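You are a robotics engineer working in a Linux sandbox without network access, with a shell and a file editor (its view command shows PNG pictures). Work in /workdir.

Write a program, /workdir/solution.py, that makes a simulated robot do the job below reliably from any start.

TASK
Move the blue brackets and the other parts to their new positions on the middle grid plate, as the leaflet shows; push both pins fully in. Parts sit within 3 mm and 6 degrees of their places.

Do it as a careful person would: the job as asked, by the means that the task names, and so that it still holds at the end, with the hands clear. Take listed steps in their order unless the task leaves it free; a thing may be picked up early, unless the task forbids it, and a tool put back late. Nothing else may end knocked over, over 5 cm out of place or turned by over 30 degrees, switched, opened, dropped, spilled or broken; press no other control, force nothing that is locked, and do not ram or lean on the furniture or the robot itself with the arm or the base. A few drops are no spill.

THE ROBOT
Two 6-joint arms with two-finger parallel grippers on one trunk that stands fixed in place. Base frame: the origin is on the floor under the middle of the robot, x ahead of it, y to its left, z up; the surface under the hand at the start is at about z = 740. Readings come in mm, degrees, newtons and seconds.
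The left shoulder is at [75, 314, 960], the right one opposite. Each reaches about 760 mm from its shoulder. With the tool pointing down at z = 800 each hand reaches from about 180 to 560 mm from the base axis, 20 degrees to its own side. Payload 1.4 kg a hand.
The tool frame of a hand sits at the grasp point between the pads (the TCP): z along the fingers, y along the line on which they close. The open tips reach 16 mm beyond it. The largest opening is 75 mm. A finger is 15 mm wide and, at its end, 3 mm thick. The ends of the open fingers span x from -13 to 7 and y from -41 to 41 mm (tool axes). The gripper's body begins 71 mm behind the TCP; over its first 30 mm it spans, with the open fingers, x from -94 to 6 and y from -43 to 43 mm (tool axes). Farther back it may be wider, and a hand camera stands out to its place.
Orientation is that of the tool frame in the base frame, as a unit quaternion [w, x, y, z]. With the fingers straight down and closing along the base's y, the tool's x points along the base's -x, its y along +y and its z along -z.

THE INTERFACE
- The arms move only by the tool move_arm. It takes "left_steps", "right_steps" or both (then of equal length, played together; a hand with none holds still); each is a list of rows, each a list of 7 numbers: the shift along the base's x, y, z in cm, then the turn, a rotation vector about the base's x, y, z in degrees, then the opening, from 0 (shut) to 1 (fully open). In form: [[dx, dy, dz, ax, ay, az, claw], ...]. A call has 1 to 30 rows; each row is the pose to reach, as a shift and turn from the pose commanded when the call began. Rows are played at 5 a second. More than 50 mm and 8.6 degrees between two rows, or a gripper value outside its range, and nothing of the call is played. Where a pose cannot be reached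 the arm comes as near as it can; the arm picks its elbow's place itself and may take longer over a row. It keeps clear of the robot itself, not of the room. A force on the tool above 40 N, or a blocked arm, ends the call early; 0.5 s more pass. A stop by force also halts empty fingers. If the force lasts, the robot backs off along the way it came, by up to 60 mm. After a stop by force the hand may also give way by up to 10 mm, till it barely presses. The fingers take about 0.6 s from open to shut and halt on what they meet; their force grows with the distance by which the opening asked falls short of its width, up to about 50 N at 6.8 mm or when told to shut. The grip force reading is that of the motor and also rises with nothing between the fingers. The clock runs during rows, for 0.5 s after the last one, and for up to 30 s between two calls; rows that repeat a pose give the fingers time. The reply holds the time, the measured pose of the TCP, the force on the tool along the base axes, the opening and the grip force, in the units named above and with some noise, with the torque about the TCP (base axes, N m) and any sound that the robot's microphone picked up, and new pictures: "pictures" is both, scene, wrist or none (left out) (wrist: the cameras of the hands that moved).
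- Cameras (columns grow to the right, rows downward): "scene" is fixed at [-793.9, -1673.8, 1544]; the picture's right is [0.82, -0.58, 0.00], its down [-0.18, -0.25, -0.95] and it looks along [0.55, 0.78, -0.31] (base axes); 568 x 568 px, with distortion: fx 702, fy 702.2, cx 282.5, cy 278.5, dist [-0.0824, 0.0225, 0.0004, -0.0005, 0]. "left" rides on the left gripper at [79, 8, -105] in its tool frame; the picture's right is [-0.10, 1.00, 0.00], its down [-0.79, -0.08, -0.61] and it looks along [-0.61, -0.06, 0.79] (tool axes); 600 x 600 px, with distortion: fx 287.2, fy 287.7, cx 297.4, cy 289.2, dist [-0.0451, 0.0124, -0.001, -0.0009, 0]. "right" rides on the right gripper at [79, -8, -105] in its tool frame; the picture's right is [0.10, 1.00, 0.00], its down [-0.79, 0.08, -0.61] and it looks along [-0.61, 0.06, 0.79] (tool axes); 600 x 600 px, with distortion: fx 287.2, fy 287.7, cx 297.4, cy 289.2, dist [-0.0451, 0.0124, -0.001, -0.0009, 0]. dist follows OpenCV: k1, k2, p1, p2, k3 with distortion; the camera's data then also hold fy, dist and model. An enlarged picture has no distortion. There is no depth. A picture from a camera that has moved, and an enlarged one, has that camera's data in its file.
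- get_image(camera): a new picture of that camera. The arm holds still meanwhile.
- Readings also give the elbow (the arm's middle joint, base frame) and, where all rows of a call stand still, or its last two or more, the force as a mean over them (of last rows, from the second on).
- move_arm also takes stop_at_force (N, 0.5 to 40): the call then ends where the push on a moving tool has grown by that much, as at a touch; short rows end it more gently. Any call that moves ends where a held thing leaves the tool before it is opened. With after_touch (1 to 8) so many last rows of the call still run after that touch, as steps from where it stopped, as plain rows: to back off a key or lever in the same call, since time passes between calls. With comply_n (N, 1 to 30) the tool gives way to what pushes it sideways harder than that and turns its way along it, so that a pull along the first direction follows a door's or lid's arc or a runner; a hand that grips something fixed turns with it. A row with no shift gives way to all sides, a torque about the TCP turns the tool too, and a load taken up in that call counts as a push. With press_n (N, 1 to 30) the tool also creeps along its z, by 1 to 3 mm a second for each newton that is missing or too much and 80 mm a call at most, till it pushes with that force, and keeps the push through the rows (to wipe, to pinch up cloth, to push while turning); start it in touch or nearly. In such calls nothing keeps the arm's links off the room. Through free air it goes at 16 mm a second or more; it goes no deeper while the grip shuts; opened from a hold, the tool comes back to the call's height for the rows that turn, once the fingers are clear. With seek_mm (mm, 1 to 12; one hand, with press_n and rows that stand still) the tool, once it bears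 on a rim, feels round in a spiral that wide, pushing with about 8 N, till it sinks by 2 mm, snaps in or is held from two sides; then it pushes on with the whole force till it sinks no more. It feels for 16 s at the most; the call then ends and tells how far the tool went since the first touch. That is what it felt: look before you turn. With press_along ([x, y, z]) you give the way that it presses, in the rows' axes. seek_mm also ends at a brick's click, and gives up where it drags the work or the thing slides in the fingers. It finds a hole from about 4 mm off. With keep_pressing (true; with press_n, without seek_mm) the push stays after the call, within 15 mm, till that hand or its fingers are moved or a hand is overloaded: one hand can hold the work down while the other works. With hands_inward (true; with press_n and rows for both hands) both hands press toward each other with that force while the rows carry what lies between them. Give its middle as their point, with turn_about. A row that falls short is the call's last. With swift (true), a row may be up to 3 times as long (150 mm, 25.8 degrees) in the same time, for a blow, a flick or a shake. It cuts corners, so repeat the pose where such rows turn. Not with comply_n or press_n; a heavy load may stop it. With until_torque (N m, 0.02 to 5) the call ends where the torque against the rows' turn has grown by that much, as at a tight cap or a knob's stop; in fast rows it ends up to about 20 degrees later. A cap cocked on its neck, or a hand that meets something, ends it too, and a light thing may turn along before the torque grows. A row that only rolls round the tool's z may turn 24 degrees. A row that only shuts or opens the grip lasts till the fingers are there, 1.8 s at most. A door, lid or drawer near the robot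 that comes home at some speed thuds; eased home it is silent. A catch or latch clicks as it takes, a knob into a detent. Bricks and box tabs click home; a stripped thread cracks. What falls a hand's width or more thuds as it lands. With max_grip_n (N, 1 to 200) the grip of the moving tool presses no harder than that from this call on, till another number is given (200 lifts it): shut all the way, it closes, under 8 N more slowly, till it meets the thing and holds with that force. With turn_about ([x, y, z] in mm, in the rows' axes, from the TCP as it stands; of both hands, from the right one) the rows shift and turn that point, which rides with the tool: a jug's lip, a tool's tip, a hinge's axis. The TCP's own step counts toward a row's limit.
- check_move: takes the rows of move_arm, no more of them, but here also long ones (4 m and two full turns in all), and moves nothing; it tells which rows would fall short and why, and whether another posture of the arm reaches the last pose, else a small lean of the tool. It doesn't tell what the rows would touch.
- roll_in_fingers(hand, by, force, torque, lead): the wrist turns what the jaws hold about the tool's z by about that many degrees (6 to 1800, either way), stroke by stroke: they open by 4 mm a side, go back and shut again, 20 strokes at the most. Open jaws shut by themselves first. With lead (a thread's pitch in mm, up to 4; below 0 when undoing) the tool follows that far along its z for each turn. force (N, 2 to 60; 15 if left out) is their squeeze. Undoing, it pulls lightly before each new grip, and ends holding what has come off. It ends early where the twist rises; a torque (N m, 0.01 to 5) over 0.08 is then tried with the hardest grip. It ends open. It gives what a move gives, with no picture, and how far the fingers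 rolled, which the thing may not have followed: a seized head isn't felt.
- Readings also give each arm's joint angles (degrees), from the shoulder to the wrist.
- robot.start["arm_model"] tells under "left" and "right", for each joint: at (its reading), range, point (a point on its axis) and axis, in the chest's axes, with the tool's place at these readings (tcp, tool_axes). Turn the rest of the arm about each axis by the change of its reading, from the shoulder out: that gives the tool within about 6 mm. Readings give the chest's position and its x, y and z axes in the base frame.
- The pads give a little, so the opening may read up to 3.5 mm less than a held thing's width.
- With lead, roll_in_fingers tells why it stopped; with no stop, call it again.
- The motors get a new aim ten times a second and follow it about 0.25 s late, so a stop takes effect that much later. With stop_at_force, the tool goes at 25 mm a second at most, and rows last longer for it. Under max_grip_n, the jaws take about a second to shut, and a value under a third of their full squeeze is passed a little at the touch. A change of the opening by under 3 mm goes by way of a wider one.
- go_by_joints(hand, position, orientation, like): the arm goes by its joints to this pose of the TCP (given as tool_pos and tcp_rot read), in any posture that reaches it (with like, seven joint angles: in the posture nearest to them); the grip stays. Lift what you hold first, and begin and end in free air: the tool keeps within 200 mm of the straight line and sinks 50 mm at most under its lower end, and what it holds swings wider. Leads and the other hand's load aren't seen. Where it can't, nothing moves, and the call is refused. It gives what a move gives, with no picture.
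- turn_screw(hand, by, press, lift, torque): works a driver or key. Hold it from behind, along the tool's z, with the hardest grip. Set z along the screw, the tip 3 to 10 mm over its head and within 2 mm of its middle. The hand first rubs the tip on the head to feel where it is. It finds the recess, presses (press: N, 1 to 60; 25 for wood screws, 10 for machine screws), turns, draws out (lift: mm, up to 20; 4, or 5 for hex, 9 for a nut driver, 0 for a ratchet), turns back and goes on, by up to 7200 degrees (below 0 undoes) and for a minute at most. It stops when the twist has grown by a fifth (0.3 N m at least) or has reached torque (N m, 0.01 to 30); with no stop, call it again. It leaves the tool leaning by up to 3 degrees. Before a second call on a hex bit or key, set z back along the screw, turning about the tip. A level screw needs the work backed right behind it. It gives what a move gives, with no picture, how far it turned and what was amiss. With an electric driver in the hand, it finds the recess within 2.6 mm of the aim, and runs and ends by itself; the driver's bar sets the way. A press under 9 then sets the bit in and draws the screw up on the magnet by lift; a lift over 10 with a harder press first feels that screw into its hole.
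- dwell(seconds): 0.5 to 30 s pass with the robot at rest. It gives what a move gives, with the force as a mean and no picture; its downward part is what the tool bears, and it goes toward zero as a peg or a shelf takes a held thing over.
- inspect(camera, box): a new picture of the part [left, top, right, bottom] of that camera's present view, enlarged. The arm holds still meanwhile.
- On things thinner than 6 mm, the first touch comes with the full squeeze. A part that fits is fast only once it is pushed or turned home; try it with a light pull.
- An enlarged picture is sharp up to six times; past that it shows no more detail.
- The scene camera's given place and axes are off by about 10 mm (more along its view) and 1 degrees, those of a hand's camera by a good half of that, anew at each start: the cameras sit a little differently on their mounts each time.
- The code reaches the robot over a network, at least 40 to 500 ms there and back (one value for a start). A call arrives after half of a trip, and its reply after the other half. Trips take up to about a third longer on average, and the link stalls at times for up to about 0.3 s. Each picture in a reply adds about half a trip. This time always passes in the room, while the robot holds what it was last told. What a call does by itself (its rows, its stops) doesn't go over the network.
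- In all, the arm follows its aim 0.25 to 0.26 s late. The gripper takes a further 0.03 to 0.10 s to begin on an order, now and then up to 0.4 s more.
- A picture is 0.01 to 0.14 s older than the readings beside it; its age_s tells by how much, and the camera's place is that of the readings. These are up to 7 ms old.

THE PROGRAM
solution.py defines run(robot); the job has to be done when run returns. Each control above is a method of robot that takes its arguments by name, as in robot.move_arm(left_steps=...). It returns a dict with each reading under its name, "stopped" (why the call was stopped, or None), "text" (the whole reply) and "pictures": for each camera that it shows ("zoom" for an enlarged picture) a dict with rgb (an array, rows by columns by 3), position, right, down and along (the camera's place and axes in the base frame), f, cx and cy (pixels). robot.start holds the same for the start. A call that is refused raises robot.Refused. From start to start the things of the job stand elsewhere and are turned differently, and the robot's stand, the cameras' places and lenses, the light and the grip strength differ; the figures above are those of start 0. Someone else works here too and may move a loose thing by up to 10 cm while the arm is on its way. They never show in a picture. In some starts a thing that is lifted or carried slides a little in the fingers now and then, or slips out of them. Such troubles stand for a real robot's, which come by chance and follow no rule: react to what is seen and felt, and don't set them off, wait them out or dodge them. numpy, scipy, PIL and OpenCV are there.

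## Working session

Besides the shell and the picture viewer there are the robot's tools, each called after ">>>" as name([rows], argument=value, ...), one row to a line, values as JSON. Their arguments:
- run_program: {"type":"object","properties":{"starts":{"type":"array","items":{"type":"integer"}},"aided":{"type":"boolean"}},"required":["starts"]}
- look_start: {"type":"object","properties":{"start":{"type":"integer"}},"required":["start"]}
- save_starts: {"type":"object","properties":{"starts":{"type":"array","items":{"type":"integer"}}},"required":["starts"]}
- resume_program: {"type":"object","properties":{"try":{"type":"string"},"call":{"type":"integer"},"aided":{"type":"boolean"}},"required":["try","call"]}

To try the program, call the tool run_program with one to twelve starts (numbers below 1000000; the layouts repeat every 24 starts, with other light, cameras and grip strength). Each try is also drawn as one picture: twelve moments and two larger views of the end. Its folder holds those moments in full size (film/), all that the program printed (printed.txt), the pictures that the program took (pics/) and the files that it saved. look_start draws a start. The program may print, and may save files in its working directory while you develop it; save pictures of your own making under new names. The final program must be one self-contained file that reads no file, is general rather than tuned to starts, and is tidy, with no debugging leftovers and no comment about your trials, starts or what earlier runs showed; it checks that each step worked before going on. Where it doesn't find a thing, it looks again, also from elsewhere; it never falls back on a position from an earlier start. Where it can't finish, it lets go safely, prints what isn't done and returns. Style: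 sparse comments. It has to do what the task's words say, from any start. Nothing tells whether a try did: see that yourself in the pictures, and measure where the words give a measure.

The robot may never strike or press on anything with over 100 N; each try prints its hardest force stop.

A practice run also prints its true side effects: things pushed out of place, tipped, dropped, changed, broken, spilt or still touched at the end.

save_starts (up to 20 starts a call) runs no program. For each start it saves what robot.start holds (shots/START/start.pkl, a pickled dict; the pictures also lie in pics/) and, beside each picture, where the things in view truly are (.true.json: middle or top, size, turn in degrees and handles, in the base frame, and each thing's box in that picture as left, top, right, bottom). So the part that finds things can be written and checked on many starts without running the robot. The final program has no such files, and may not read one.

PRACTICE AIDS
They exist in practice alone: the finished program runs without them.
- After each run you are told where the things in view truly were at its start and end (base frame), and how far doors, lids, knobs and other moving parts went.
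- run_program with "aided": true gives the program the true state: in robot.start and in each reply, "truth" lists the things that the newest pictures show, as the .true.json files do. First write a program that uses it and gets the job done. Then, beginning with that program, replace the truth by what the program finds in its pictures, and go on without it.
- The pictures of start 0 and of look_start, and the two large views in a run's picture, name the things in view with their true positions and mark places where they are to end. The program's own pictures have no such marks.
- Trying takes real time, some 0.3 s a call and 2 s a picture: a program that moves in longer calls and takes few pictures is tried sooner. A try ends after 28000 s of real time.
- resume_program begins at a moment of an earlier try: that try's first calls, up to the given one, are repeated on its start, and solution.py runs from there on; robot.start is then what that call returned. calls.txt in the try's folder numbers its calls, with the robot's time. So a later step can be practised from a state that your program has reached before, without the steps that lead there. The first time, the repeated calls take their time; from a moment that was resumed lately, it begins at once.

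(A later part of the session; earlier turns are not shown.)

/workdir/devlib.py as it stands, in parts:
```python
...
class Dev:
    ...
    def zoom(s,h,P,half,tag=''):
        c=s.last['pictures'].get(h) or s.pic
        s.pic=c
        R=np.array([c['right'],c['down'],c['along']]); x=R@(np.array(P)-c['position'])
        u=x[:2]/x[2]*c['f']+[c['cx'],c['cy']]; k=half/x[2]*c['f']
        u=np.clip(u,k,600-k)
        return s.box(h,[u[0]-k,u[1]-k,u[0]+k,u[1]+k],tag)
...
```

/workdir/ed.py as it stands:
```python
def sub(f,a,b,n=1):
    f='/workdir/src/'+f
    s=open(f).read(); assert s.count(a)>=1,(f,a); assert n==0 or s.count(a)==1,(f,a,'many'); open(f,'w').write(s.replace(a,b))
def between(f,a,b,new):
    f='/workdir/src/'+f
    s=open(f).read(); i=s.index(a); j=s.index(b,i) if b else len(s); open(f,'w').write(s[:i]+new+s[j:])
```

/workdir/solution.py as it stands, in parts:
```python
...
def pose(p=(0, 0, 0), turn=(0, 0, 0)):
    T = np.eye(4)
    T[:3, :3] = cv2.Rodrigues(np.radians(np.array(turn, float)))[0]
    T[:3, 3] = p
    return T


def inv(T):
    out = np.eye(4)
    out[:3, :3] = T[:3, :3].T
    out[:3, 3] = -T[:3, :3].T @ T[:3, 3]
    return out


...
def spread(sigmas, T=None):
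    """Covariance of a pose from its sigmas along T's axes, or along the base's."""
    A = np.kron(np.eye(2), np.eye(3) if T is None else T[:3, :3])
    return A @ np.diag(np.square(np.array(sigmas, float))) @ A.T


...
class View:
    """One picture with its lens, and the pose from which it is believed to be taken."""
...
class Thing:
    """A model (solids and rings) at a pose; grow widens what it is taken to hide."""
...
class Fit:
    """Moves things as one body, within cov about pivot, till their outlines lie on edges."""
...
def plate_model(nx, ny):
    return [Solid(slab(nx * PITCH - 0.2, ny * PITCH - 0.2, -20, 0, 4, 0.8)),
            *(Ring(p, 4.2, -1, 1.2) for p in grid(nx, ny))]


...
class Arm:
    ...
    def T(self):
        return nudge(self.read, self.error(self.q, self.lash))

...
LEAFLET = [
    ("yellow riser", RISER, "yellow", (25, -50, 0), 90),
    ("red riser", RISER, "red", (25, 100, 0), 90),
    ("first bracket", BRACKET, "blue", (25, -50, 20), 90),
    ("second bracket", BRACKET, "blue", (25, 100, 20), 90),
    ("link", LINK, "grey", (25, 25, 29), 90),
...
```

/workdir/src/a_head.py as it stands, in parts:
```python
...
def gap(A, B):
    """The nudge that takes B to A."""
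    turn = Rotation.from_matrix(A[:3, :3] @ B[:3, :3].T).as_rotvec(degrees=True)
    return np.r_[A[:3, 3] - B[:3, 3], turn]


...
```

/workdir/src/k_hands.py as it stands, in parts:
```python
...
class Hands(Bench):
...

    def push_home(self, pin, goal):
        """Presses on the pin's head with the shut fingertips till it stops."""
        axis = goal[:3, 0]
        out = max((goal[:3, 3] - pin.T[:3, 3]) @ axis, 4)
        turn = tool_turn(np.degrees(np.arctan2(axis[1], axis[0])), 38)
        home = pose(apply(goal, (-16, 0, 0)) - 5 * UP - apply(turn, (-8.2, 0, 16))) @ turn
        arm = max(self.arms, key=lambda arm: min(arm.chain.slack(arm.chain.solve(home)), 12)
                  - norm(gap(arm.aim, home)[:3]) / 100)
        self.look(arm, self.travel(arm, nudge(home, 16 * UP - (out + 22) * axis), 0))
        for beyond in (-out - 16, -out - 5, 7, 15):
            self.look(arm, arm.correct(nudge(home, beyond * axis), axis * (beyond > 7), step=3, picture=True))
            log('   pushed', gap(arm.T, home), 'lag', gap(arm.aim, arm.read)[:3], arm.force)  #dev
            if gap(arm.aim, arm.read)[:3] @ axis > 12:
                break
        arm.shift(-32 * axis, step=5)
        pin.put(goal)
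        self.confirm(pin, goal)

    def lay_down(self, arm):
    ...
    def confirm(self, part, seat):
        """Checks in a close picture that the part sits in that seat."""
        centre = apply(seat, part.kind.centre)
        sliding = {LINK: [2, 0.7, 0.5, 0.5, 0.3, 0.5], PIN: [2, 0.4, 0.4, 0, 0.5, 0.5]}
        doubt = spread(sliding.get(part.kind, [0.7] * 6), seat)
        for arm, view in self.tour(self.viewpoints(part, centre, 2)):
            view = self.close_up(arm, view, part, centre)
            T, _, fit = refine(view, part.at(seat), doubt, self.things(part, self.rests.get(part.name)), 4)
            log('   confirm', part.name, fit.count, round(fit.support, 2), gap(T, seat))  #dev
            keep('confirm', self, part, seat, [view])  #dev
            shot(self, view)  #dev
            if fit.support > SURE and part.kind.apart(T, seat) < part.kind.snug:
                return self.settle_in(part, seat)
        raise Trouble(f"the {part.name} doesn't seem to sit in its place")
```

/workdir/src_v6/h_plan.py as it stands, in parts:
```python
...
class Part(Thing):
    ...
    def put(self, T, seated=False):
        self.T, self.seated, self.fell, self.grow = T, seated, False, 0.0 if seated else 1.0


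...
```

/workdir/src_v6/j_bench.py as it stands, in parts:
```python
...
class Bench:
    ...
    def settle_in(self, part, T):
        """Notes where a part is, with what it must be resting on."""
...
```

>>> run_program(starts=[168,170,173,179,182,183,186,187,188,189,190,191])

```text
start 168: the program ran to its end; ended at 991 s after 349 calls; force stops 0; side effects: none; picture: runs/024_start168/film.png
truly, at the start (base frame, mm): fork bracket middle [485.0, 270.0, 774.0], turned -90.0 degrees; fork bracket middle [510.0, -165.0, 774.0], turned 0.0 degrees; fork bracket middle [610.0, 345.0, 774.0], turned 0.0 degrees; riser middle [635.0, -240.0, 765.0], turned -90.0 degrees; riser middle [610.0, 245.0, 765.0], turned 0.0 degrees; rest pillar middle [485.0, -265.0, 768.0], turned -90.0 degrees; rest pillar middle [535.0, -265.0, 768.0], turned -90.0 degrees; test strip middle [664.0, 437.0, 755.0], turned 19.0 degrees; drilled link middle [491.0, -387.0, 753.0], turned -26.0 degrees; clevis pin middle [490.0, 468.0, 764.0], turned -102.0 degrees; clevis pin middle [480.0, 421.0, 764.0], turned -102.0 degrees; pin cradle middle [486.0, 444.0, 751.0], turned -102.0 degrees
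truly, at the end (base frame, mm): fork bracket middle [546.0, 140.0, 794.0], turned -90.0 degrees; fork bracket middle [546.0, -10.0, 794.0], turned 90.0 degrees; fork bracket middle [470.0, -85.0, 774.0], turned 0.0 degrees; riser middle [545.0, 140.0, 765.0], turned 90.0 degrees; riser middle [545.0, -10.0, 765.0], turned -90.0 degrees; rest pillar middle [445.0, 115.0, 768.0], turned -63.0 degrees; rest pillar middle [445.0, 15.0, 768.0], turned -30.0 degrees; test strip middle [445.0, 65.0, 781.0], turned -90.0 degrees; drilled link middle [546.0, 65.0, 802.0], turned 90.0 degrees; clevis pin middle [542.0, -10.0, 801.0], turned -90.0 degrees; clevis pin middle [543.0, 140.0, 801.0], turned -90.0 degrees; pin cradle middle [486.0, 443.0, 751.0], turned -101.0 degrees
Looking again, since the red riser slipped out of the fingers.
Looking again, since the first pillar slipped out of the fingers.
Looking again, since the first pillar doesn't seem to sit in its place.
Looking again, since the first pillar won't go into its seat.
All parts are in place and both pins are home.

start 170: the program ran to its end; ended at 728 s after 270 calls; force stops 0; side effects: none; picture: runs/024_start170/film.png
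truly, at the start (base frame, mm): fork bracket middle [485.0, 270.0, 774.0], turned -90.0 degrees; fork bracket middle [510.0, -165.0, 774.0], turned 0.0 degrees; fork bracket middle [610.0, 345.0, 774.0], turned 0.0 degrees; riser middle [635.0, -240.0, 765.0], turned -90.0 degrees; riser middle [610.0, 245.0, 765.0], turned 0.0 degrees; rest pillar middle [485.0, -265.0, 768.0], turned -90.0 degrees; rest pillar middle [535.0, -265.0, 768.0], turned -90.0 degrees; test strip middle [707.0, 442.0, 755.0], turned -32.0 degrees; drilled link middle [515.0, -364.0, 753.0], turned 24.0 degrees; clevis pin middle [485.0, 476.0, 764.0], turned -86.0 degrees; clevis pin middle [488.0, 428.0, 764.0], turned -86.0 degrees; pin cradle middle [488.0, 452.0, 751.0], turned -86.0 degrees
truly, at the end (base frame, mm): fork bracket middle [546.0, 140.0, 794.0], turned -90.0 degrees; fork bracket middle [546.0, -10.0, 794.0], turned 90.0 degrees; fork bracket middle [470.0, -85.0, 774.0], turned 0.0 degrees; riser middle [545.0, 140.0, 765.0], turned 90.0 degrees; riser middle [545.0, -10.0, 765.0], turned -90.0 degrees; rest pillar middle [445.0, 115.0, 768.0], turned -45.0 degrees; rest pillar middle [445.0, 15.0, 768.0], turned -44.0 degrees; test strip middle [445.0, 65.0, 781.0], turned -90.0 degrees; drilled link middle [545.0, 65.0, 802.0], turned 90.0 degrees; clevis pin middle [543.0, 140.0, 801.0], turned -90.0 degrees; clevis pin middle [542.0, -10.0, 801.0], turned -90.0 degrees; pin cradle middle [490.0, 450.0, 751.0], turned -86.0 degrees
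All parts are in place and both pins are home.

start 173: the program ran to its end; ended at 745 s after 265 calls; force stops 0; side effects: none; picture: runs/024_start173/film.png
truly, at the start (base frame, mm): fork bracket middle [485.0, 270.0, 774.0], turned -90.0 degrees; fork bracket middle [510.0, -165.0, 774.0], turned 0.0 degrees; fork bracket middle [610.0, 345.0, 774.0], turned 0.0 degrees; riser middle [635.0, -240.0, 765.0], turned -90.0 degrees; riser middle [610.0, 245.0, 765.0], turned 0.0 degrees; rest pillar middle [485.0, -265.0, 768.0], turned -90.0 degrees; rest pillar middle [535.0, -265.0, 768.0], turned -90.0 degrees; test strip middle [653.0, 469.0, 755.0], turned -34.0 degrees; drilled link middle [441.0, -402.0, 753.0], turned -25.0 degrees; clevis pin middle [450.0, 505.0, 764.0], turned -103.0 degrees; clevis pin middle [439.0, 458.0, 764.0], turned -103.0 degrees; pin cradle middle [446.0, 481.0, 751.0], turned -103.0 degrees
truly, at the end (base frame, mm): fork bracket middle [546.0, -10.0, 794.0], turned -90.0 degrees; fork bracket middle [470.0, -85.0, 774.0], turned 0.0 degrees; fork bracket middle [546.0, 140.0, 794.0], turned -90.0 degrees; riser middle [545.0, 140.0, 765.0], turned -90.0 degrees; riser middle [545.0, -10.0, 765.0], turned -90.0 degrees; rest pillar middle [445.0, 115.0, 768.0], turned -45.0 degrees; rest pillar middle [445.0, 15.0, 768.0], turned -59.0 degrees; test strip middle [445.0, 65.0, 781.0], turned -90.0 degrees; drilled link middle [545.0, 65.0, 802.0], turned 90.0 degrees; clevis pin middle [542.0, 140.0, 801.0], turned -90.0 degrees; clevis pin middle [542.0, -10.0, 801.0], turned -90.0 degrees; pin cradle middle [446.0, 480.0, 751.0], turned -104.0 degrees
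All parts are in place and both pins are home.

start 179: the program ran to its end; ended at 690 s after 254 calls; force stops 0; side effects: none; picture: runs/024_start179/film.png
truly, at the start (base frame, mm): fork bracket middle [485.0, 270.0, 774.0], turned -90.0 degrees; fork bracket middle [510.0, -165.0, 774.0], turned 0.0 degrees; fork bracket middle [610.0, 345.0, 774.0], turned 0.0 degrees; riser middle [635.0, -240.0, 765.0], turned -90.0 degrees; riser middle [610.0, 245.0, 765.0], turned 0.0 degrees; rest pillar middle [485.0, -265.0, 768.0], turned -90.0 degrees; rest pillar middle [535.0, -265.0, 768.0], turned -90.0 degrees; test strip middle [672.0, 468.0, 755.0], turned -9.0 degrees; drilled link middle [481.0, -411.0, 753.0], turned -16.0 degrees; clevis pin middle [461.0, 476.0, 764.0], turned -82.0 degrees; clevis pin middle [468.0, 429.0, 764.0], turned -82.0 degrees; pin cradle middle [466.0, 453.0, 751.0], turned -82.0 degrees
truly, at the end (base frame, mm): fork bracket middle [546.0, 140.0, 794.0], turned -90.0 degrees; fork bracket middle [546.0, -10.0, 794.0], turned 90.0 degrees; fork bracket middle [470.0, -85.0, 774.0], turned 0.0 degrees; riser middle [545.0, 140.0, 765.0], turned 90.0 degrees; riser middle [545.0, -10.0, 765.0], turned -90.0 degrees; rest pillar middle [445.0, 115.0, 768.0], turned -45.0 degrees; rest pillar middle [445.0, 15.0, 768.0], turned -45.0 degrees; test strip middle [445.0, 64.0, 781.0], turned -90.0 degrees; drilled link middle [545.0, 65.0, 802.0], turned 90.0 degrees; clevis pin middle [541.0, -10.0, 801.0], turned -90.0 degrees; clevis pin middle [542.0, 140.0, 801.0], turned -90.0 degrees; pin cradle middle [467.0, 451.0, 751.0], turned -80.0 degrees
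All parts are in place and both pins are home.

start 182: the program ran to its end; ended at 687 s after 263 calls; force stops 0; side effects: none; picture: runs/024_start182/film.png
truly, at the start (base frame, mm): fork bracket middle [485.0, 270.0, 774.0], turned -90.0 degrees; fork bracket middle [510.0, -165.0, 774.0], turned 0.0 degrees; fork bracket middle [610.0, 345.0, 774.0], turned 0.0 degrees; riser middle [635.0, -240.0, 765.0], turned -90.0 degrees; riser middle [610.0, 245.0, 765.0], turned 0.0 degrees; rest pillar middle [485.0, -265.0, 768.0], turned -90.0 degrees; rest pillar middle [535.0, -265.0, 768.0], turned -90.0 degrees; test strip middle [651.0, 467.0, 755.0], turned -20.0 degrees; drilled link middle [530.0, -385.0, 753.0], turned 20.0 degrees; clevis pin middle [384.0, 489.0, 764.0], turned -121.0 degrees; clevis pin middle [360.0, 448.0, 764.0], turned -121.0 degrees; pin cradle middle [373.0, 467.0, 751.0], turned -121.0 degrees
truly, at the end (base frame, mm): fork bracket middle [546.0, 140.0, 794.0], turned -90.0 degrees; fork bracket middle [545.0, -10.0, 794.0], turned 91.0 degrees; fork bracket middle [470.0, -85.0, 774.0], turned 0.0 degrees; riser middle [545.0, 140.0, 765.0], turned -90.0 degrees; riser middle [545.0, -10.0, 765.0], turned -90.0 degrees; rest pillar middle [445.0, 115.0, 768.0], turned -45.0 degrees; rest pillar middle [445.0, 15.0, 768.0], turned -60.0 degrees; test strip middle [445.0, 65.0, 781.0], turned -90.0 degrees; drilled link middle [546.0, 65.0, 802.0], turned 89.0 degrees; clevis pin middle [543.0, 140.0, 801.0], turned -90.0 degrees; clevis pin middle [542.0, -10.0, 801.0], turned -90.0 degrees; pin cradle middle [374.0, 467.0, 751.0], turned -125.0 degrees; strip rest middle [651.0, 467.0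, 746.0], turned -20.0 degrees
All parts are in place and both pins are home.

start 183: the program ran to its end; ended at 708 s after 271 calls; force stops 0; side effects: none; picture: runs/024_start183/film.png
truly, at the start (base frame, mm): fork bracket middle [485.0, 270.0, 774.0], turned -90.0 degrees; fork bracket middle [510.0, -165.0, 774.0], turned 0.0 degrees; fork bracket middle [610.0, 345.0, 774.0], turned 0.0 degrees; riser middle [635.0, -240.0, 765.0], turned -90.0 degrees; riser middle [610.0, 245.0, 765.0], turned 0.0 degrees; rest pillar middle [485.0, -265.0, 768.0], turned -90.0 degrees; rest pillar middle [535.0, -265.0, 768.0], turned -90.0 degrees; test strip middle [676.0, 441.0, 755.0], turned -10.0 degrees; drilled link middle [495.0, -353.0, 753.0], turned -16.0 degrees; clevis pin middle [510.0, 484.0, 764.0], turned -100.0 degrees; clevis pin middle [502.0, 436.0, 764.0], turned -100.0 degrees; pin cradle middle [508.0, 460.0, 751.0], turned -100.0 degrees
truly, at the end (base frame, mm): fork bracket middle [546.0, 140.0, 794.0], turned -90.0 degrees; fork bracket middle [546.0, -10.0, 794.0], turned 90.0 degrees; fork bracket middle [470.0, -85.0, 774.0], turned 0.0 degrees; riser middle [545.0, 140.0, 765.0], turned -90.0 degrees; riser middle [545.0, -10.0, 765.0], turned -90.0 degrees; rest pillar middle [445.0, 115.0, 768.0], turned -45.0 degrees; rest pillar middle [445.0, 15.0, 768.0], turned -45.0 degrees; test strip middle [445.0, 65.0, 781.0], turned -90.0 degrees; drilled link middle [545.0, 65.0, 802.0], turned 90.0 degrees; clevis pin middle [543.0, 140.0, 801.0], turned -90.0 degrees; clevis pin middle [542.0, -10.0, 801.0], turned -90.0 degrees; pin cradle middle [508.0, 460.0, 751.0], turned -100.0 degrees
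All parts are in place and both pins are home.

start 186: the program ran to its end; ended at 779 s after 272 calls; force stops 0; side effects: none; picture: runs/024_start186/film.png
truly, at the start (base frame, mm): fork bracket middle [485.0, 270.0, 774.0], turned -90.0 degrees; fork bracket middle [510.0, -165.0, 774.0], turned 0.0 degrees; fork bracket middle [610.0, 345.0, 774.0], turned 0.0 degrees; riser middle [635.0, -240.0, 765.0], turned -90.0 degrees; riser middle [610.0, 245.0, 765.0], turned 0.0 degrees; rest pillar middle [485.0, -265.0, 768.0], turned -90.0 degrees; rest pillar middle [535.0, -265.0, 768.0], turned -90.0 degrees; test strip middle [645.0, 491.0, 755.0], turned -22.0 degrees; drilled link middle [529.0, -400.0, 753.0], turned 1.0 degrees; clevis pin middle [390.0, 477.0, 764.0], turned -114.0 degrees; clevis pin middle [370.0, 433.0, 764.0], turned -114.0 degrees; pin cradle middle [381.0, 454.0, 751.0], turned -114.0 degrees
truly, at the end (base frame, mm): fork bracket middle [546.0, 140.0, 794.0], turned -90.0 degrees; fork bracket middle [546.0, -10.0, 794.0], turned 90.0 degrees; fork bracket middle [470.0, -85.0, 774.0], turned 0.0 degrees; riser middle [545.0, 140.0, 765.0], turned -90.0 degrees; riser middle [545.0, -10.0, 765.0], turned -90.0 degrees; rest pillar middle [445.0, 115.0, 768.0], turned -45.0 degrees; rest pillar middle [445.0, 15.0, 768.0], turned -45.0 degrees; test strip middle [445.0, 65.0, 781.0], turned -90.0 degrees; drilled link middle [545.0, 65.0, 802.0], turned 90.0 degrees; clevis pin middle [542.0, 140.0, 801.0], turned -91.0 degrees; clevis pin middle [542.0, -10.0, 801.0], turned -90.0 degrees; pin cradle middle [382.0, 453.0, 751.0], turned -116.0 degrees
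All parts are in place and both pins are home.

start 187: the program ran to its end; ended at 701 s after 262 calls; force stops 0; side effects: none; picture: runs/024_start187/film.png
truly, at the start (base frame, mm): fork bracket middle [485.0, 270.0, 774.0], turned -90.0 degrees; fork bracket middle [510.0, -165.0, 774.0], turned 0.0 degrees; fork bracket middle [610.0, 345.0, 774.0], turned 0.0 degrees; riser middle [635.0, -240.0, 765.0], turned -90.0 degrees; riser middle [610.0, 245.0, 765.0], turned 0.0 degrees; rest pillar middle [485.0, -265.0, 768.0], turned -90.0 degrees; rest pillar middle [535.0, -265.0, 768.0], turned -90.0 degrees; test strip middle [692.0, 465.0, 755.0], turned -32.0 degrees; drilled link middle [518.0, -356.0, 753.0], turned 16.0 degrees; clevis pin middle [422.0, 502.0, 764.0], turned -57.0 degrees; clevis pin middle [448.0, 462.0, 764.0], turned -57.0 degrees; pin cradle middle [436.0, 483.0, 751.0], turned -57.0 degrees
truly, at the end (base frame, mm): fork bracket middle [546.0, 140.0, 794.0], turned -90.0 degrees; fork bracket middle [546.0, -10.0, 794.0], turned 90.0 degrees; fork bracket middle [470.0, -85.0, 774.0], turned 0.0 degrees; riser middle [545.0, 140.0, 765.0], turned 90.0 degrees; riser middle [545.0, -10.0, 765.0], turned -90.0 degrees; rest pillar middle [445.0, 115.0, 768.0], turned -45.0 degrees; rest pillar middle [445.0, 15.0, 768.0], turned -60.0 degrees; test strip middle [445.0, 64.0, 781.0], turned -90.0 degrees; drilled link middle [545.0, 65.0, 802.0], turned 90.0 degrees; clevis pin middle [542.0, -10.0, 801.0], turned -90.0 degrees; clevis pin middle [543.0, 140.0, 801.0], turned -90.0 degrees; pin cradle middle [438.0, 481.0, 751.0], turned -55.0 degrees
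All parts are in place and both pins are home.

start 188: the program ran to its end; ended at 955 s after 351 calls; force stops 0; side effects: none; picture: runs/024_start188/film.png
truly, at the start (base frame, mm): fork bracket middle [485.0, 270.0, 774.0], turned -90.0 degrees; fork bracket middle [510.0, -165.0, 774.0], turned 0.0 degrees; fork bracket middle [610.0, 345.0, 774.0], turned 0.0 degrees; riser middle [635.0, -240.0, 765.0], turned -90.0 degrees; riser middle [610.0, 245.0, 765.0], turned 0.0 degrees; rest pillar middle [485.0, -265.0, 768.0], turned -90.0 degrees; rest pillar middle [535.0, -265.0, 768.0], turned -90.0 degrees; test strip middle [699.0, 455.0, 755.0], turned -28.0 degrees; drilled link middle [451.0, -388.0, 753.0], turned 8.0 degrees; clevis pin middle [468.0, 464.0, 764.0], turned -64.0 degrees; clevis pin middle [489.0, 421.0, 764.0], turned -64.0 degrees; pin cradle middle [480.0, 444.0, 751.0], turned -64.0 degrees
truly, at the end (base frame, mm): fork bracket middle [546.0, -10.0, 794.0], turned -90.0 degrees; fork bracket middle [470.0, -85.0, 774.0], turned 0.0 degrees; fork bracket middle [546.0, 140.0, 794.0], turned -90.0 degrees; riser middle [545.0, 140.0, 765.0], turned -90.0 degrees; riser middle [545.0, -10.0, 765.0], turned -90.0 degrees; rest pillar middle [445.0, 115.0, 768.0], turned 104.0 degrees; rest pillar middle [445.0, 15.0, 768.0], turned -60.0 degrees; test strip middle [445.0, 65.0, 781.0], turned -90.0 degrees; drilled link middle [545.0, 65.0, 802.0], turned 90.0 degrees; clevis pin middle [542.0, 140.0, 801.0], turned -90.0 degrees; clevis pin middle [542.0, -10.0, 801.0], turned -91.0 degrees; pin cradle middle [482.0, 441.0, 751.0], turned -63.0 degrees
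Looking again, since the red riser slipped out of the fingers.
Looking again, since the second pillar slipped out of the fingers.
Looking again, since the strip slipped out of the fingers.
Looking again, since the fingers didn't get hold of the strip.
All parts are in place and both pins are home.

start 189: the program ran to its end; ended at 637 s after 238 calls; force stops 0; side effects: none; picture: runs/024_start189/film.png
truly, at the start (base frame, mm): fork bracket middle [485.0, 270.0, 774.0], turned -90.0 degrees; fork bracket middle [510.0, -165.0, 774.0], turned 0.0 degrees; fork bracket middle [610.0, 345.0, 774.0], turned 0.0 degrees; riser middle [635.0, -240.0, 765.0], turned -90.0 degrees; riser middle [610.0, 245.0, 765.0], turned 0.0 degrees; rest pillar middle [485.0, -265.0, 768.0], turned -90.0 degrees; rest pillar middle [535.0, -265.0, 768.0], turned -90.0 degrees; test strip middle [566.0, 505.0, 755.0], turned -13.0 degrees; drilled link middle [439.0, -390.0, 753.0], turned 37.0 degrees; clevis pin middle [413.0, 493.0, 764.0], turned -117.0 degrees; clevis pin middle [391.0, 450.0, 764.0], turned -117.0 degrees; pin cradle middle [403.0, 471.0, 751.0], turned -117.0 degrees; strip rest middle [566.0, 505.0, 746.0], turned -13.0 degrees
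truly, at the end (base frame, mm): fork bracket middle [546.0, 140.0, 794.0], turned -90.0 degrees; fork bracket middle [546.0, -10.0, 794.0], turned 90.0 degrees; fork bracket middle [470.0, -85.0, 774.0], turned 0.0 degrees; riser middle [545.0, 140.0, 765.0], turned -90.0 degrees; riser middle [545.0, -10.0, 765.0], turned -90.0 degrees; rest pillar middle [445.0, 115.0, 768.0], turned -45.0 degrees; rest pillar middle [445.0, 15.0, 768.0], turned -60.0 degrees; test strip middle [445.0, 65.0, 781.0], turned -90.0 degrees; drilled link middle [545.0, 65.0, 802.0], turned 90.0 degrees; clevis pin middle [543.0, 140.0, 801.0], turned -90.0 degrees; clevis pin middle [542.0, -10.0, 801.0], turned -91.0 degrees; pin cradle middle [403.0, 468.0, 751.0], turned -118.0 degrees; strip rest middle [566.0, 505.0, 746.0], turned -13.0 degrees
All parts are in place and both pins are home.

start 190: the program ran to its end; ended at 746 s after 263 calls; force stops 0; side effects: none; picture: runs/024_start190/film.png
truly, at the start (base frame, mm): fork bracket middle [485.0, 270.0, 774.0], turned -90.0 degrees; fork bracket middle [510.0, -165.0, 774.0], turned 0.0 degrees; fork bracket middle [610.0, 345.0, 774.0], turned 0.0 degrees; riser middle [635.0, -240.0, 765.0], turned -90.0 degrees; riser middle [610.0, 245.0, 765.0], turned 0.0 degrees; test strip middle [585.0, 444.0, 755.0], turned 21.0 degrees; drilled link middle [528.0, -363.0, 753.0], turned 22.0 degrees; clevis pin middle [417.0, 501.0, 764.0], turned -69.0 degrees; clevis pin middle [435.0, 456.0, 764.0], turned -69.0 degrees; pin cradle middle [427.0, 479.0, 751.0], turned -69.0 degrees; strip rest middle [585.0, 444.0, 746.0], turned 21.0 degrees
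truly, at the end (base frame, mm): fork bracket middle [546.0, 140.0, 794.0], turned -90.0 degrees; fork bracket middle [546.0, -10.0, 794.0], turned 90.0 degrees; fork bracket middle [470.0, -85.0, 774.0], turned 0.0 degrees; riser middle [545.0, 140.0, 765.0], turned -90.0 degrees; riser middle [545.0, -10.0, 765.0], turned -90.0 degrees; rest pillar middle [445.0, 115.0, 768.0], turned -45.0 degrees; rest pillar middle [445.0, 15.0, 768.0], turned -45.0 degrees; test strip middle [445.0, 65.0, 781.0], turned -90.0 degrees; drilled link middle [545.0, 65.0, 802.0], turned 90.0 degrees; clevis pin middle [543.0, 140.0, 801.0], turned -90.0 degrees; clevis pin middle [542.0, -10.0, 801.0], turned -90.0 degrees; pin cradle middle [429.0, 480.0, 751.0], turned -68.0 degrees; strip rest middle [585.0, 444.0, 746.0], turned 21.0 degrees
All parts are in place and both pins are home.

start 191: the program ran to its end; ended at 668 s after 256 calls; force stops 0; side effects: none; picture: runs/024_start191/film.png
truly, at the start (base frame, mm): fork bracket middle [485.0, 270.0, 774.0], turned -90.0 degrees; fork bracket middle [510.0, -165.0, 774.0], turned 0.0 degrees; fork bracket middle [610.0, 345.0, 774.0], turned 0.0 degrees; riser middle [635.0, -240.0, 765.0], turned -90.0 degrees; riser middle [610.0, 245.0, 765.0], turned 0.0 degrees; rest pillar middle [485.0, -265.0, 768.0], turned -90.0 degrees; rest pillar middle [535.0, -265.0, 768.0], turned -90.0 degrees; test strip middle [551.0, 462.0, 755.0], turned -31.0 degrees; drilled link middle [573.0, -390.0, 753.0], turned -32.0 degrees; clevis pin middle [394.0, 451.0, 764.0], turned -61.0 degrees; clevis pin middle [417.0, 409.0, 764.0], turned -61.0 degrees; pin cradle middle [407.0, 430.0, 751.0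], turned -61.0 degrees; strip rest middle [551.0, 462.0, 746.0], turned -31.0 degrees
truly, at the end (base frame, mm): fork bracket middle [546.0, 140.0, 794.0], turned -90.0 degrees; fork bracket middle [546.0, -10.0, 794.0], turned 90.0 degrees; fork bracket middle [470.0, -85.0, 774.0], turned 0.0 degrees; riser middle [545.0, 140.0, 765.0], turned -90.0 degrees; riser middle [545.0, -10.0, 765.0], turned -90.0 degrees; rest pillar middle [445.0, 115.0, 768.0], turned -45.0 degrees; rest pillar middle [445.0, 15.0, 768.0], turned -45.0 degrees; test strip middle [445.0, 65.0, 781.0], turned -90.0 degrees; drilled link middle [546.0, 64.0, 802.0], turned 90.0 degrees; clevis pin middle [542.0, -10.0, 801.0], turned -90.0 degrees; clevis pin middle [543.0, 140.0, 801.0], turned -90.0 degrees; pin cradle middle [408.0, 431.0, 751.0], turned -61.0 degrees; strip rest middle [551.0, 462.0, 746.0], turned -31.0 degrees
All parts are in place and both pins are home.
```

```bash
cd /workdir; cp solution.py final_v6.py.txt; ls runs/024_start179 runs/024_start179/film; ls runs/024_start179/pics | tail -20; cat runs/024_start179/printed.txt; tail -22 runs/024_start179/calls.txt | cut -c1-200
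```

```text
runs/024_start179:
calls.txt
film
film.png
pics
printed.txt
solution.py

runs/024_start179/film:
00_0s.png
01_29s.png
02_67s.png
03_95s.png
04_133s.png
05_173s.png
06_235s.png
07_292s.png
08_371s.png
09_458s.png
10_567s.png
11_690s.png
280_left.json
280_left.png
285_left.json
285_left.png
286_left.json
286_left.png
287_left.json
287_left.png
288_left.json
288_left.png
289_left.json
289_left.png
292_left.json
292_left.png
293_zoom.json
293_zoom.png
294_left.json
294_left.png
296_left.json
296_left.png
All parts are in place and both pins are home.
233 622.0 s move_arm
234 625.4 s move_arm
235 625.9 s inspect
236 642.6 s move_arm
237 646.9 s move_arm
238 648.6 s move_arm
239 650.0 s move_arm
240 651.0 s move_arm
241 652.9 s move_arm
242 654.9 s move_arm
243 661.4 s move_arm
244 663.7 s move_arm
245 665.3 s move_arm
246 667.1 s move_arm
247 668.9 s move_arm
248 670.7 s move_arm
249 675.9 s move_arm
250 676.3 s inspect
251 678.5 s move_arm
252 683.4 s move_arm
253 688.7 s move_arm
254 689.8 s move_arm
```

View /workdir/runs/024_start179/film.png

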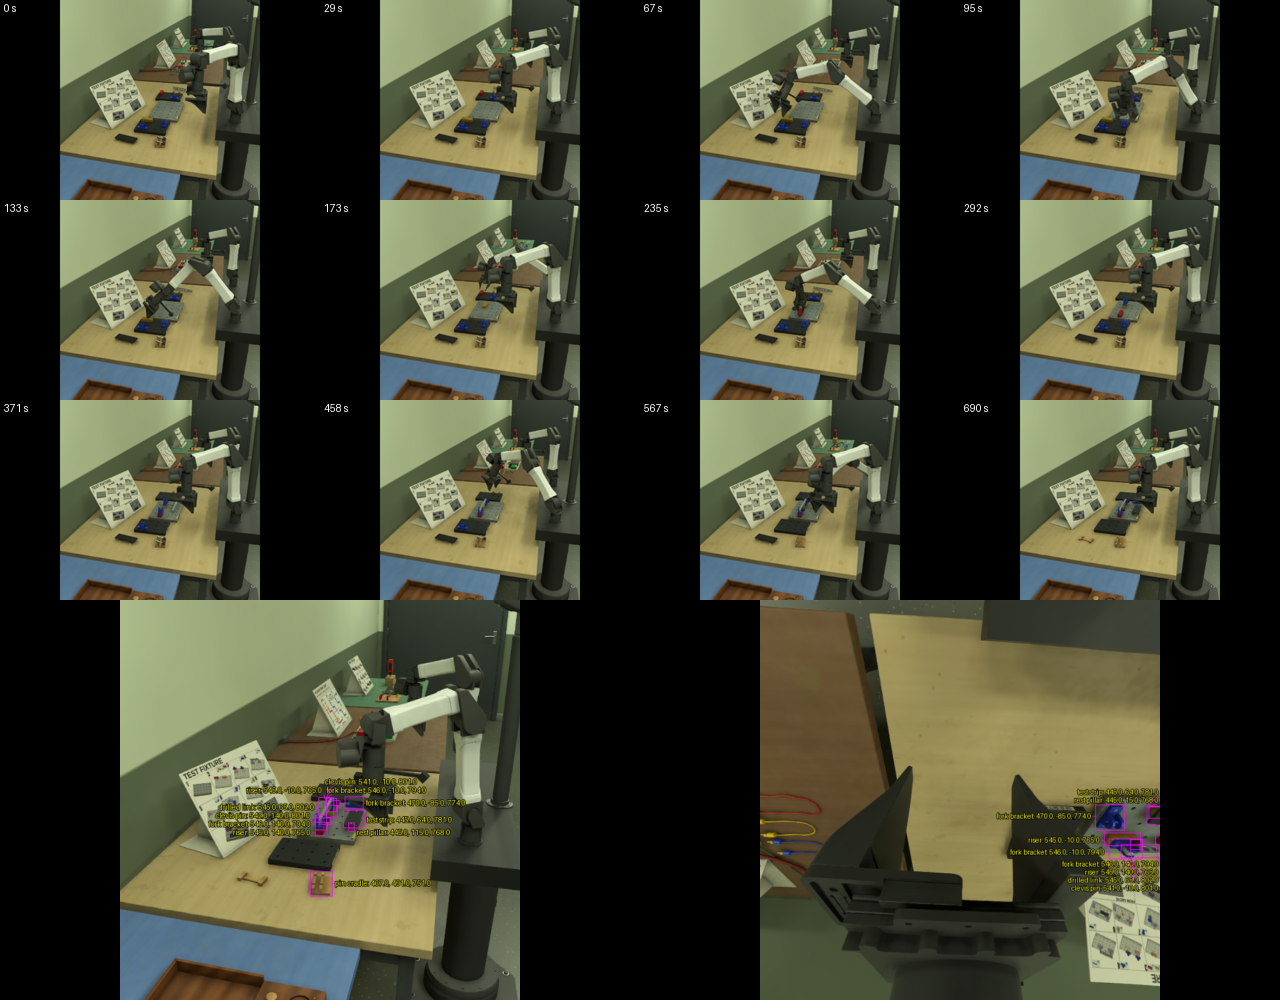

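```bash
cd /workdir; ls runs/024_start179/pics/*zoom.png | tail -8; python3 - <<'E'
import glob,cv2,numpy as np
f=sorted(glob.glob('/workdir/runs/024_start179/pics/*zoom.png'))[-6:-4]
ims=[cv2.imread(x) for x in f]
im=np.hstack([(255*(i[::-1,::-1]/255.)**.6).astype(np.uint8) for i in ims]); print(f,im.shape)
cv2.imwrite('/workdir/o.png',im)
E
```

```text
runs/024_start179/pics/138_zoom.png
runs/024_start179/pics/174_zoom.png
runs/024_start179/pics/201_zoom.png
runs/024_start179/pics/228_zoom.png
runs/024_start179/pics/244_zoom.png
runs/024_start179/pics/262_zoom.png
runs/024_start179/pics/277_zoom.png
runs/024_start179/pics/293_zoom.png
['/workdir/runs/024_start179/pics/201_zoom.png', '/workdir/runs/024_start179/pics/228_zoom.png'] (600, 1200, 3)
```

View /workdir/o.png

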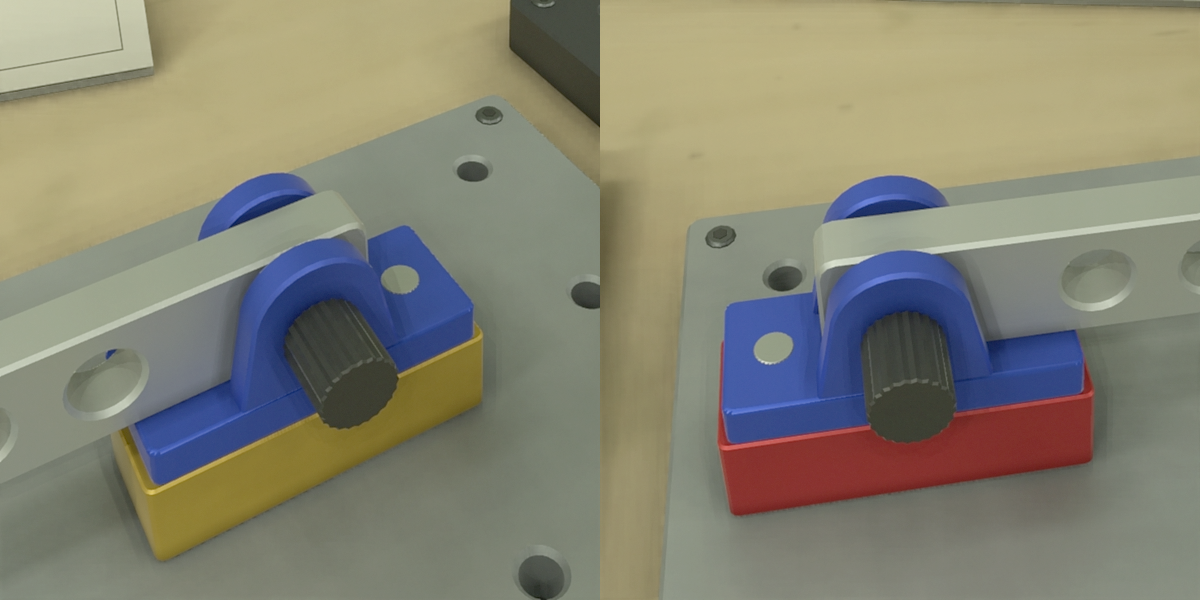

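```bash
cd /workdir; python3 - <<'E'
import glob,re,numpy as np,pickle
v=[]
for f in sorted(glob.glob('/workdir/runs/02[0-3]*/log.txt')):
    L=open(f).read().splitlines()
    for i,l in enumerate(L):
        m=re.match(r'\s+confirm (.*? pin) (\d+) ([\d.]+) \[(.*?)\]',l)
        if m and float(m.group(3))>.8:
            p=[re.sub(' +',' ',x) for x in L[max(0,i-14):i] if 'pushed' in x][-2:]
            v.append((float(m.group(4).split()[0]),float(m.group(3)),m.group(1),f[14:27],p))
v.sort()
print(len(v), np.round(np.percentile([x[0] for x in v],[0,5,25,50,75,95,100]),2))
for x in v[:7]+v[-3:]: print(x)
E
```

```text
63 [-0.4   0.    0.2   0.4   0.5   0.69  0.8 ]
(-0.4, 0.99, 'second pin', '022_start148/', [' pushed [ 0.6 -0. -1.3 0.1 1.5 -0.4] lag [ 1.8 -0.5 0.6] [-8.1 0.6 4.5]', ' pushed [ 1.5 0.2 -1.3 0.3 2.6 -0.9] lag [ 9.6 -0.9 1.9] [-13.1 1.2 13.1]'])
(-0.3, 0.99, 'first pin', '022_start161/', [' pushed [ 3.1 -0.4 -0.1 0.1 0.5 -0.4] lag [ 4.7 -0.2 -1.2] [-6.2 1.6 3.9]', ' pushed [ 5.9 -0.3 1.2 0.7 1.8 -1. ] lag [ 9.6 -0.5 -2.1] [-10.8 2. 8.7]'])
(-0.1, 1.0, 'first pin', '020_start97/l', [' pushed [ 1.7 -0.5 -1.2 -0.7 0.8 0.2] lag [ 4.5 0.5 -0.1] [-7. -2.7 5.2]', ' pushed [ 5.5 -0.3 1. -0.9 1.6 0.7] lag [ 8.7 1.1 -1.4] [-7.7 1.6 10.2]'])
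(0.0, 1.0, 'first pin', '023_start69/l', [' pushed [ 2.9 -0. 0.3 -0.2 0.8 0.2] lag [ 4.5 1.6 -1.1] [-5.7 -2.8 3.3]', ' pushed [ 5.4 0.1 1.8 -1. 1.7 0.7] lag [10. 2. -1.9] [-11.3 -3.8 10.1]'])
(0.0, 1.0, 'second pin', '023_start62/l', [' pushed [-1. -0.2 -1.4 0.3 1.9 -0.7] lag [5.3 0.1 0. ] [-10.3 0.7 8.6]', ' pushed [-0.9 -0.2 -1.3 0.3 3.1 -1. ] lag [13.5 -0.1 1.1] [-15.1 0.8 16.1]'])
(0.1, 1.0, 'first pin', '021_start121/', [' pushed [ 2.7 -0.2 -0.3 -0.5 0.7 0.5] lag [ 4.8 1.2 -1.6] [-6. -2.5 3.3]', ' pushed [ 5.4 0.1 1.1 -0.7 1.6 0.7] lag [ 9.9 1.3 -2.5] [-9.6 -3.3 8.8]'])
(0.1, 1.0, 'first pin', '022_start154/', [' pushed [ 1.9 -1.7 -0.1 0.1 0.9 -0.1] lag [4. 0.4 0.8] [-6.3 1.6 4.3]', ' pushed [ 4. -2. 1. 0.4 1.9 -0.4] lag [10.7 1.2 0.8] [-13.9 0.9 13.8]'])
(0.7, 0.98, 'first pin', '022_start160/', [' pushed [ 1.7 0.1 -0.4 0. 0.8 -0.2] lag [ 5. -0. -0.4] [-5.7 1.6 2.7]', ' pushed [ 4.4 0.2 1.3 0.9 1.7 -0.8] lag [10.5 -0.7 -1. ] [-8. -1.3 11.8]'])
(0.8, 0.96, 'first pin', '022_start151/', [' pushed [ 2.4 0.6 -0.9 0.4 0.4 -0.1] lag [ 4.6 -0.7 -0. ] [-5.5 1.8 1.7]', ' pushed [ 5.4 0.2 0.9 1.2 1.3 -0.4] lag [ 9.3 -1.4 -1. ] [-8.6 2.7 6.2]'])
(0.8, 0.97, 'first pin', '022_start157/', [' pushed [ 1. 0.5 0.2 0.7 1. -0.3] lag [ 5.8 -0.7 -0.9] [-7.1 2.7 5.1]', ' pushed [ 2.6 0.4 1.4 1.3 1.9 -0.8] lag [12.6 -1.2 -1.5] [-10.9 2.6 10. ]'])
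```

```bash
cd /workdir; cat > z1.py <<'E'
import json,sys,cv2,numpy as np
from solution import *
np.set_printoptions(precision=2,suppress=True)
def load(p):
    j=json.load(open(p+'.json')); j['rgb']=cv2.imread(p+'.png')[...,::-1]; return j
plate=Thing('grey',plate_model(4,6),pose((520,40,760)))
G={n:Thing(n,k.model,plate.T@pose(p,(0,0,t))) for n,k,c,p,t in LEAFLET}
def meas(p,pin):
    j=load(p); v=View(j)
    marks=[plate]+[G[n] for n in ('yellow riser','red riser','first bracket','second bracket','link')]
    for s in ([14]*3+[2.5]*3,[3]*3+[.6]*3):
        fit=Fit(v,marks,[G['first pin'],G['second pin']],G[pin].T[:3,3],spread(s),5); v.T=inv(fit.move)@v.T
    f=Fit(v,[G[pin]],marks,G[pin].T[:3,3],spread([2,.4,.4,.01,.5,.5]),3)
    print(p[-24:],pin,round(fit.support,2),f.count,round(f.support,2),f.nudge)
d='runs/024_start179/pics/'
print(open(d+'201_zoom.json').read()[:400])
meas(d+'201_zoom','first pin'); meas(d+'228_zoom','second pin')
for k in ('294_left','296_left'):
    meas(d+k,'first pin'); meas(d+k,'second pin')
E
python3 z1.py
```

```text
{"position": [386.3, 66.3, 981.6], "right": [0.4888, 0.8718, 0.0337], "down": [0.3866, -0.2511, 0.8874], "along": [0.7821, -0.4207, -0.4598], "f": 1208.9, "cx": 257.9, "cy": 735.3, "age_s": 0.074}
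4_start179/pics/201_zoom first pin 0.97 139 1.0 [-0.5   0.16 -0.34 -0.   -0.11 -0.26]
4_start179/pics/228_zoom second pin 0.98 140 1.0 [-0.33  0.01 -0.2   0.    0.03 -0.07]
4_start179/pics/294_left first pin 0.86 29 0.97 [-0.73  0.17 -0.36  0.    0.08  0.03]
4_start179/pics/294_left second pin 0.86 29 1.0 [-0.13  0.01 -0.21 -0.    0.02  0.02]
4_start179/pics/296_left first pin 0.8 33 0.91 [-0.43  0.15 -0.43  0.    0.21  0.34]
4_start179/pics/296_left second pin 0.8 44 0.98 [-0.05  0.01  0.01  0.   -0.27 -0.07]
```

```bash
cd /workdir; ls runs/024_start168/pics/*zoom.png | tail -22 | xargs -n1 basename | tr '\n' ' '; python3 - <<'E'
import glob,cv2,numpy as np
f=sorted(glob.glob('/workdir/runs/024_start168/pics/*zoom.png'))[-18:]
ims=[]
for x in f:
    i=cv2.resize((255*(cv2.imread(x)[::-1,::-1]/255.)**.6).astype(np.uint8),(260,260),interpolation=cv2.INTER_AREA)
    cv2.putText(i,x[-12:-9],(5,20),0,.7,(255,255,255),2); ims.append(i)
cv2.imwrite('/workdir/o.png',np.vstack([np.hstack(ims[k:k+6]) for k in (0,6,12)]))
E
```

```text
088_zoom.png 123_zoom.png 139_zoom.png 156_zoom.png 176_zoom.png 203_zoom.png 229_zoom.png 244_zoom.png 257_zoom.png 259_zoom.png 261_zoom.png 286_zoom.png 288_zoom.png 290_zoom.png 293_zoom.png 296_zoom.png 342_zoom.png 344_zoom.png 348_zoom.png 363_zoom.png 378_zoom.png 394_zoom.png 
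```

View /workdir/o.png

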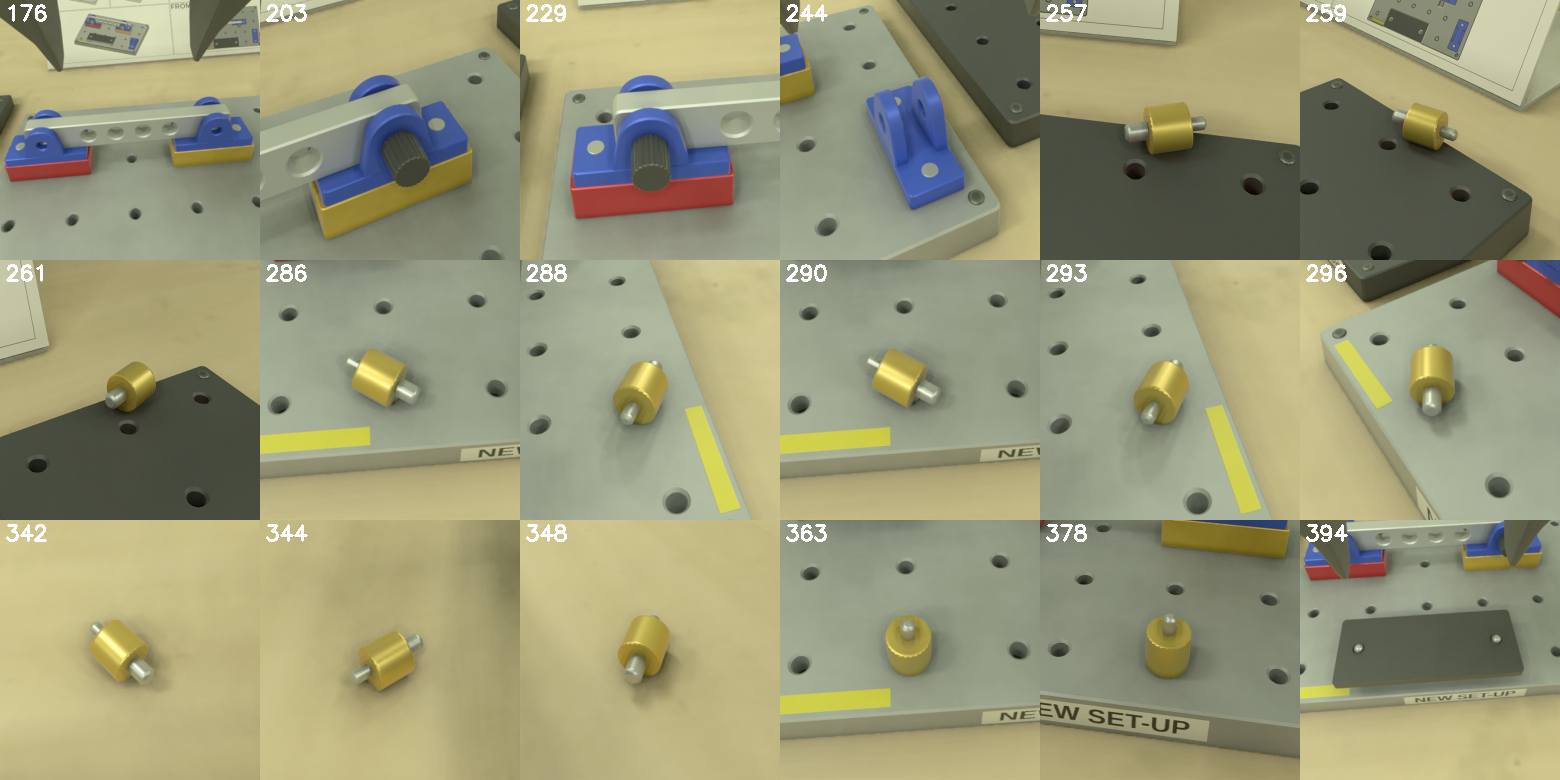

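```bash
cd /workdir; python3 - <<'E'
from ed import *
between('k_hands.py',"    def push_home(self, pin, goal):","        axis = goal[:3, 0]",'''    def push_home(self, pin, goal):
        """Pushes the pin in, and again while a close picture shows a gap under its head."""
        for _ in range(3):
            self.press(pin, goal)
            if gap(goal, self.confirm(pin, goal))[:3] @ goal[:3, 0] < 0.2:
                return

    def press(self, pin, goal):
        """Presses on the pin's head with the shut fingertips till it stops."""
''')
sub('k_hands.py',"        pin.put(goal)\n        self.confirm(pin, goal)\n","        pin.put(goal)\n")
sub('k_hands.py',"                return self.settle_in(part, seat)\n","                self.settle_in(part, seat)\n                return T\n")
sub('k_hands.py','"""Checks in a close picture that the part sits in that seat."""','"""Checks in a close picture that the part sits in that seat; returns the pose that is seen."""')
E
python3 build.py opt0.py
```

```text
1973 lines
```

>>> run_program(starts=[168], aided=true)

```text
start 168: the program ran to its end; ended at 672 s after 245 calls; force stops 0; side effects: none; picture: runs/025_start168/film.png
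truly, at the start (base frame, mm): fork bracket middle [485.0, 270.0, 774.0], turned -90.0 degrees; fork bracket middle [510.0, -165.0, 774.0], turned 0.0 degrees; fork bracket middle [610.0, 345.0, 774.0], turned 0.0 degrees; riser middle [635.0, -240.0, 765.0], turned -90.0 degrees; riser middle [610.0, 245.0, 765.0], turned 0.0 degrees; rest pillar middle [485.0, -265.0, 768.0], turned -90.0 degrees; rest pillar middle [535.0, -265.0, 768.0], turned -90.0 degrees; test strip middle [664.0, 437.0, 755.0], turned 19.0 degrees; drilled link middle [491.0, -387.0, 753.0], turned -26.0 degrees; clevis pin middle [490.0, 468.0, 764.0], turned -102.0 degrees; clevis pin middle [480.0, 421.0, 764.0], turned -102.0 degrees; pin cradle middle [486.0, 444.0, 751.0], turned -102.0 degrees
truly, at the end (base frame, mm): fork bracket middle [546.0, 140.0, 794.0], turned -90.0 degrees; fork bracket middle [546.0, -10.0, 794.0], turned 90.0 degrees; fork bracket middle [470.0, -85.0, 774.0], turned 0.0 degrees; riser middle [545.0, 140.0, 765.0], turned -90.0 degrees; riser middle [545.0, -10.0, 765.0], turned -90.0 degrees; rest pillar middle [445.0, 115.0, 768.0], turned -45.0 degrees; rest pillar middle [445.0, 15.0, 768.0], turned -59.0 degrees; test strip middle [445.0, 65.0, 781.0], turned -90.0 degrees; drilled link middle [545.0, 65.0, 802.0], turned 90.0 degrees; clevis pin middle [543.0, 140.0, 801.0], turned -90.0 degrees; clevis pin middle [542.0, -10.0, 801.0], turned -90.0 degrees; pin cradle middle [493.0, 444.0, 751.0], turned -91.0 degrees
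All parts are in place and both pins are home.
```

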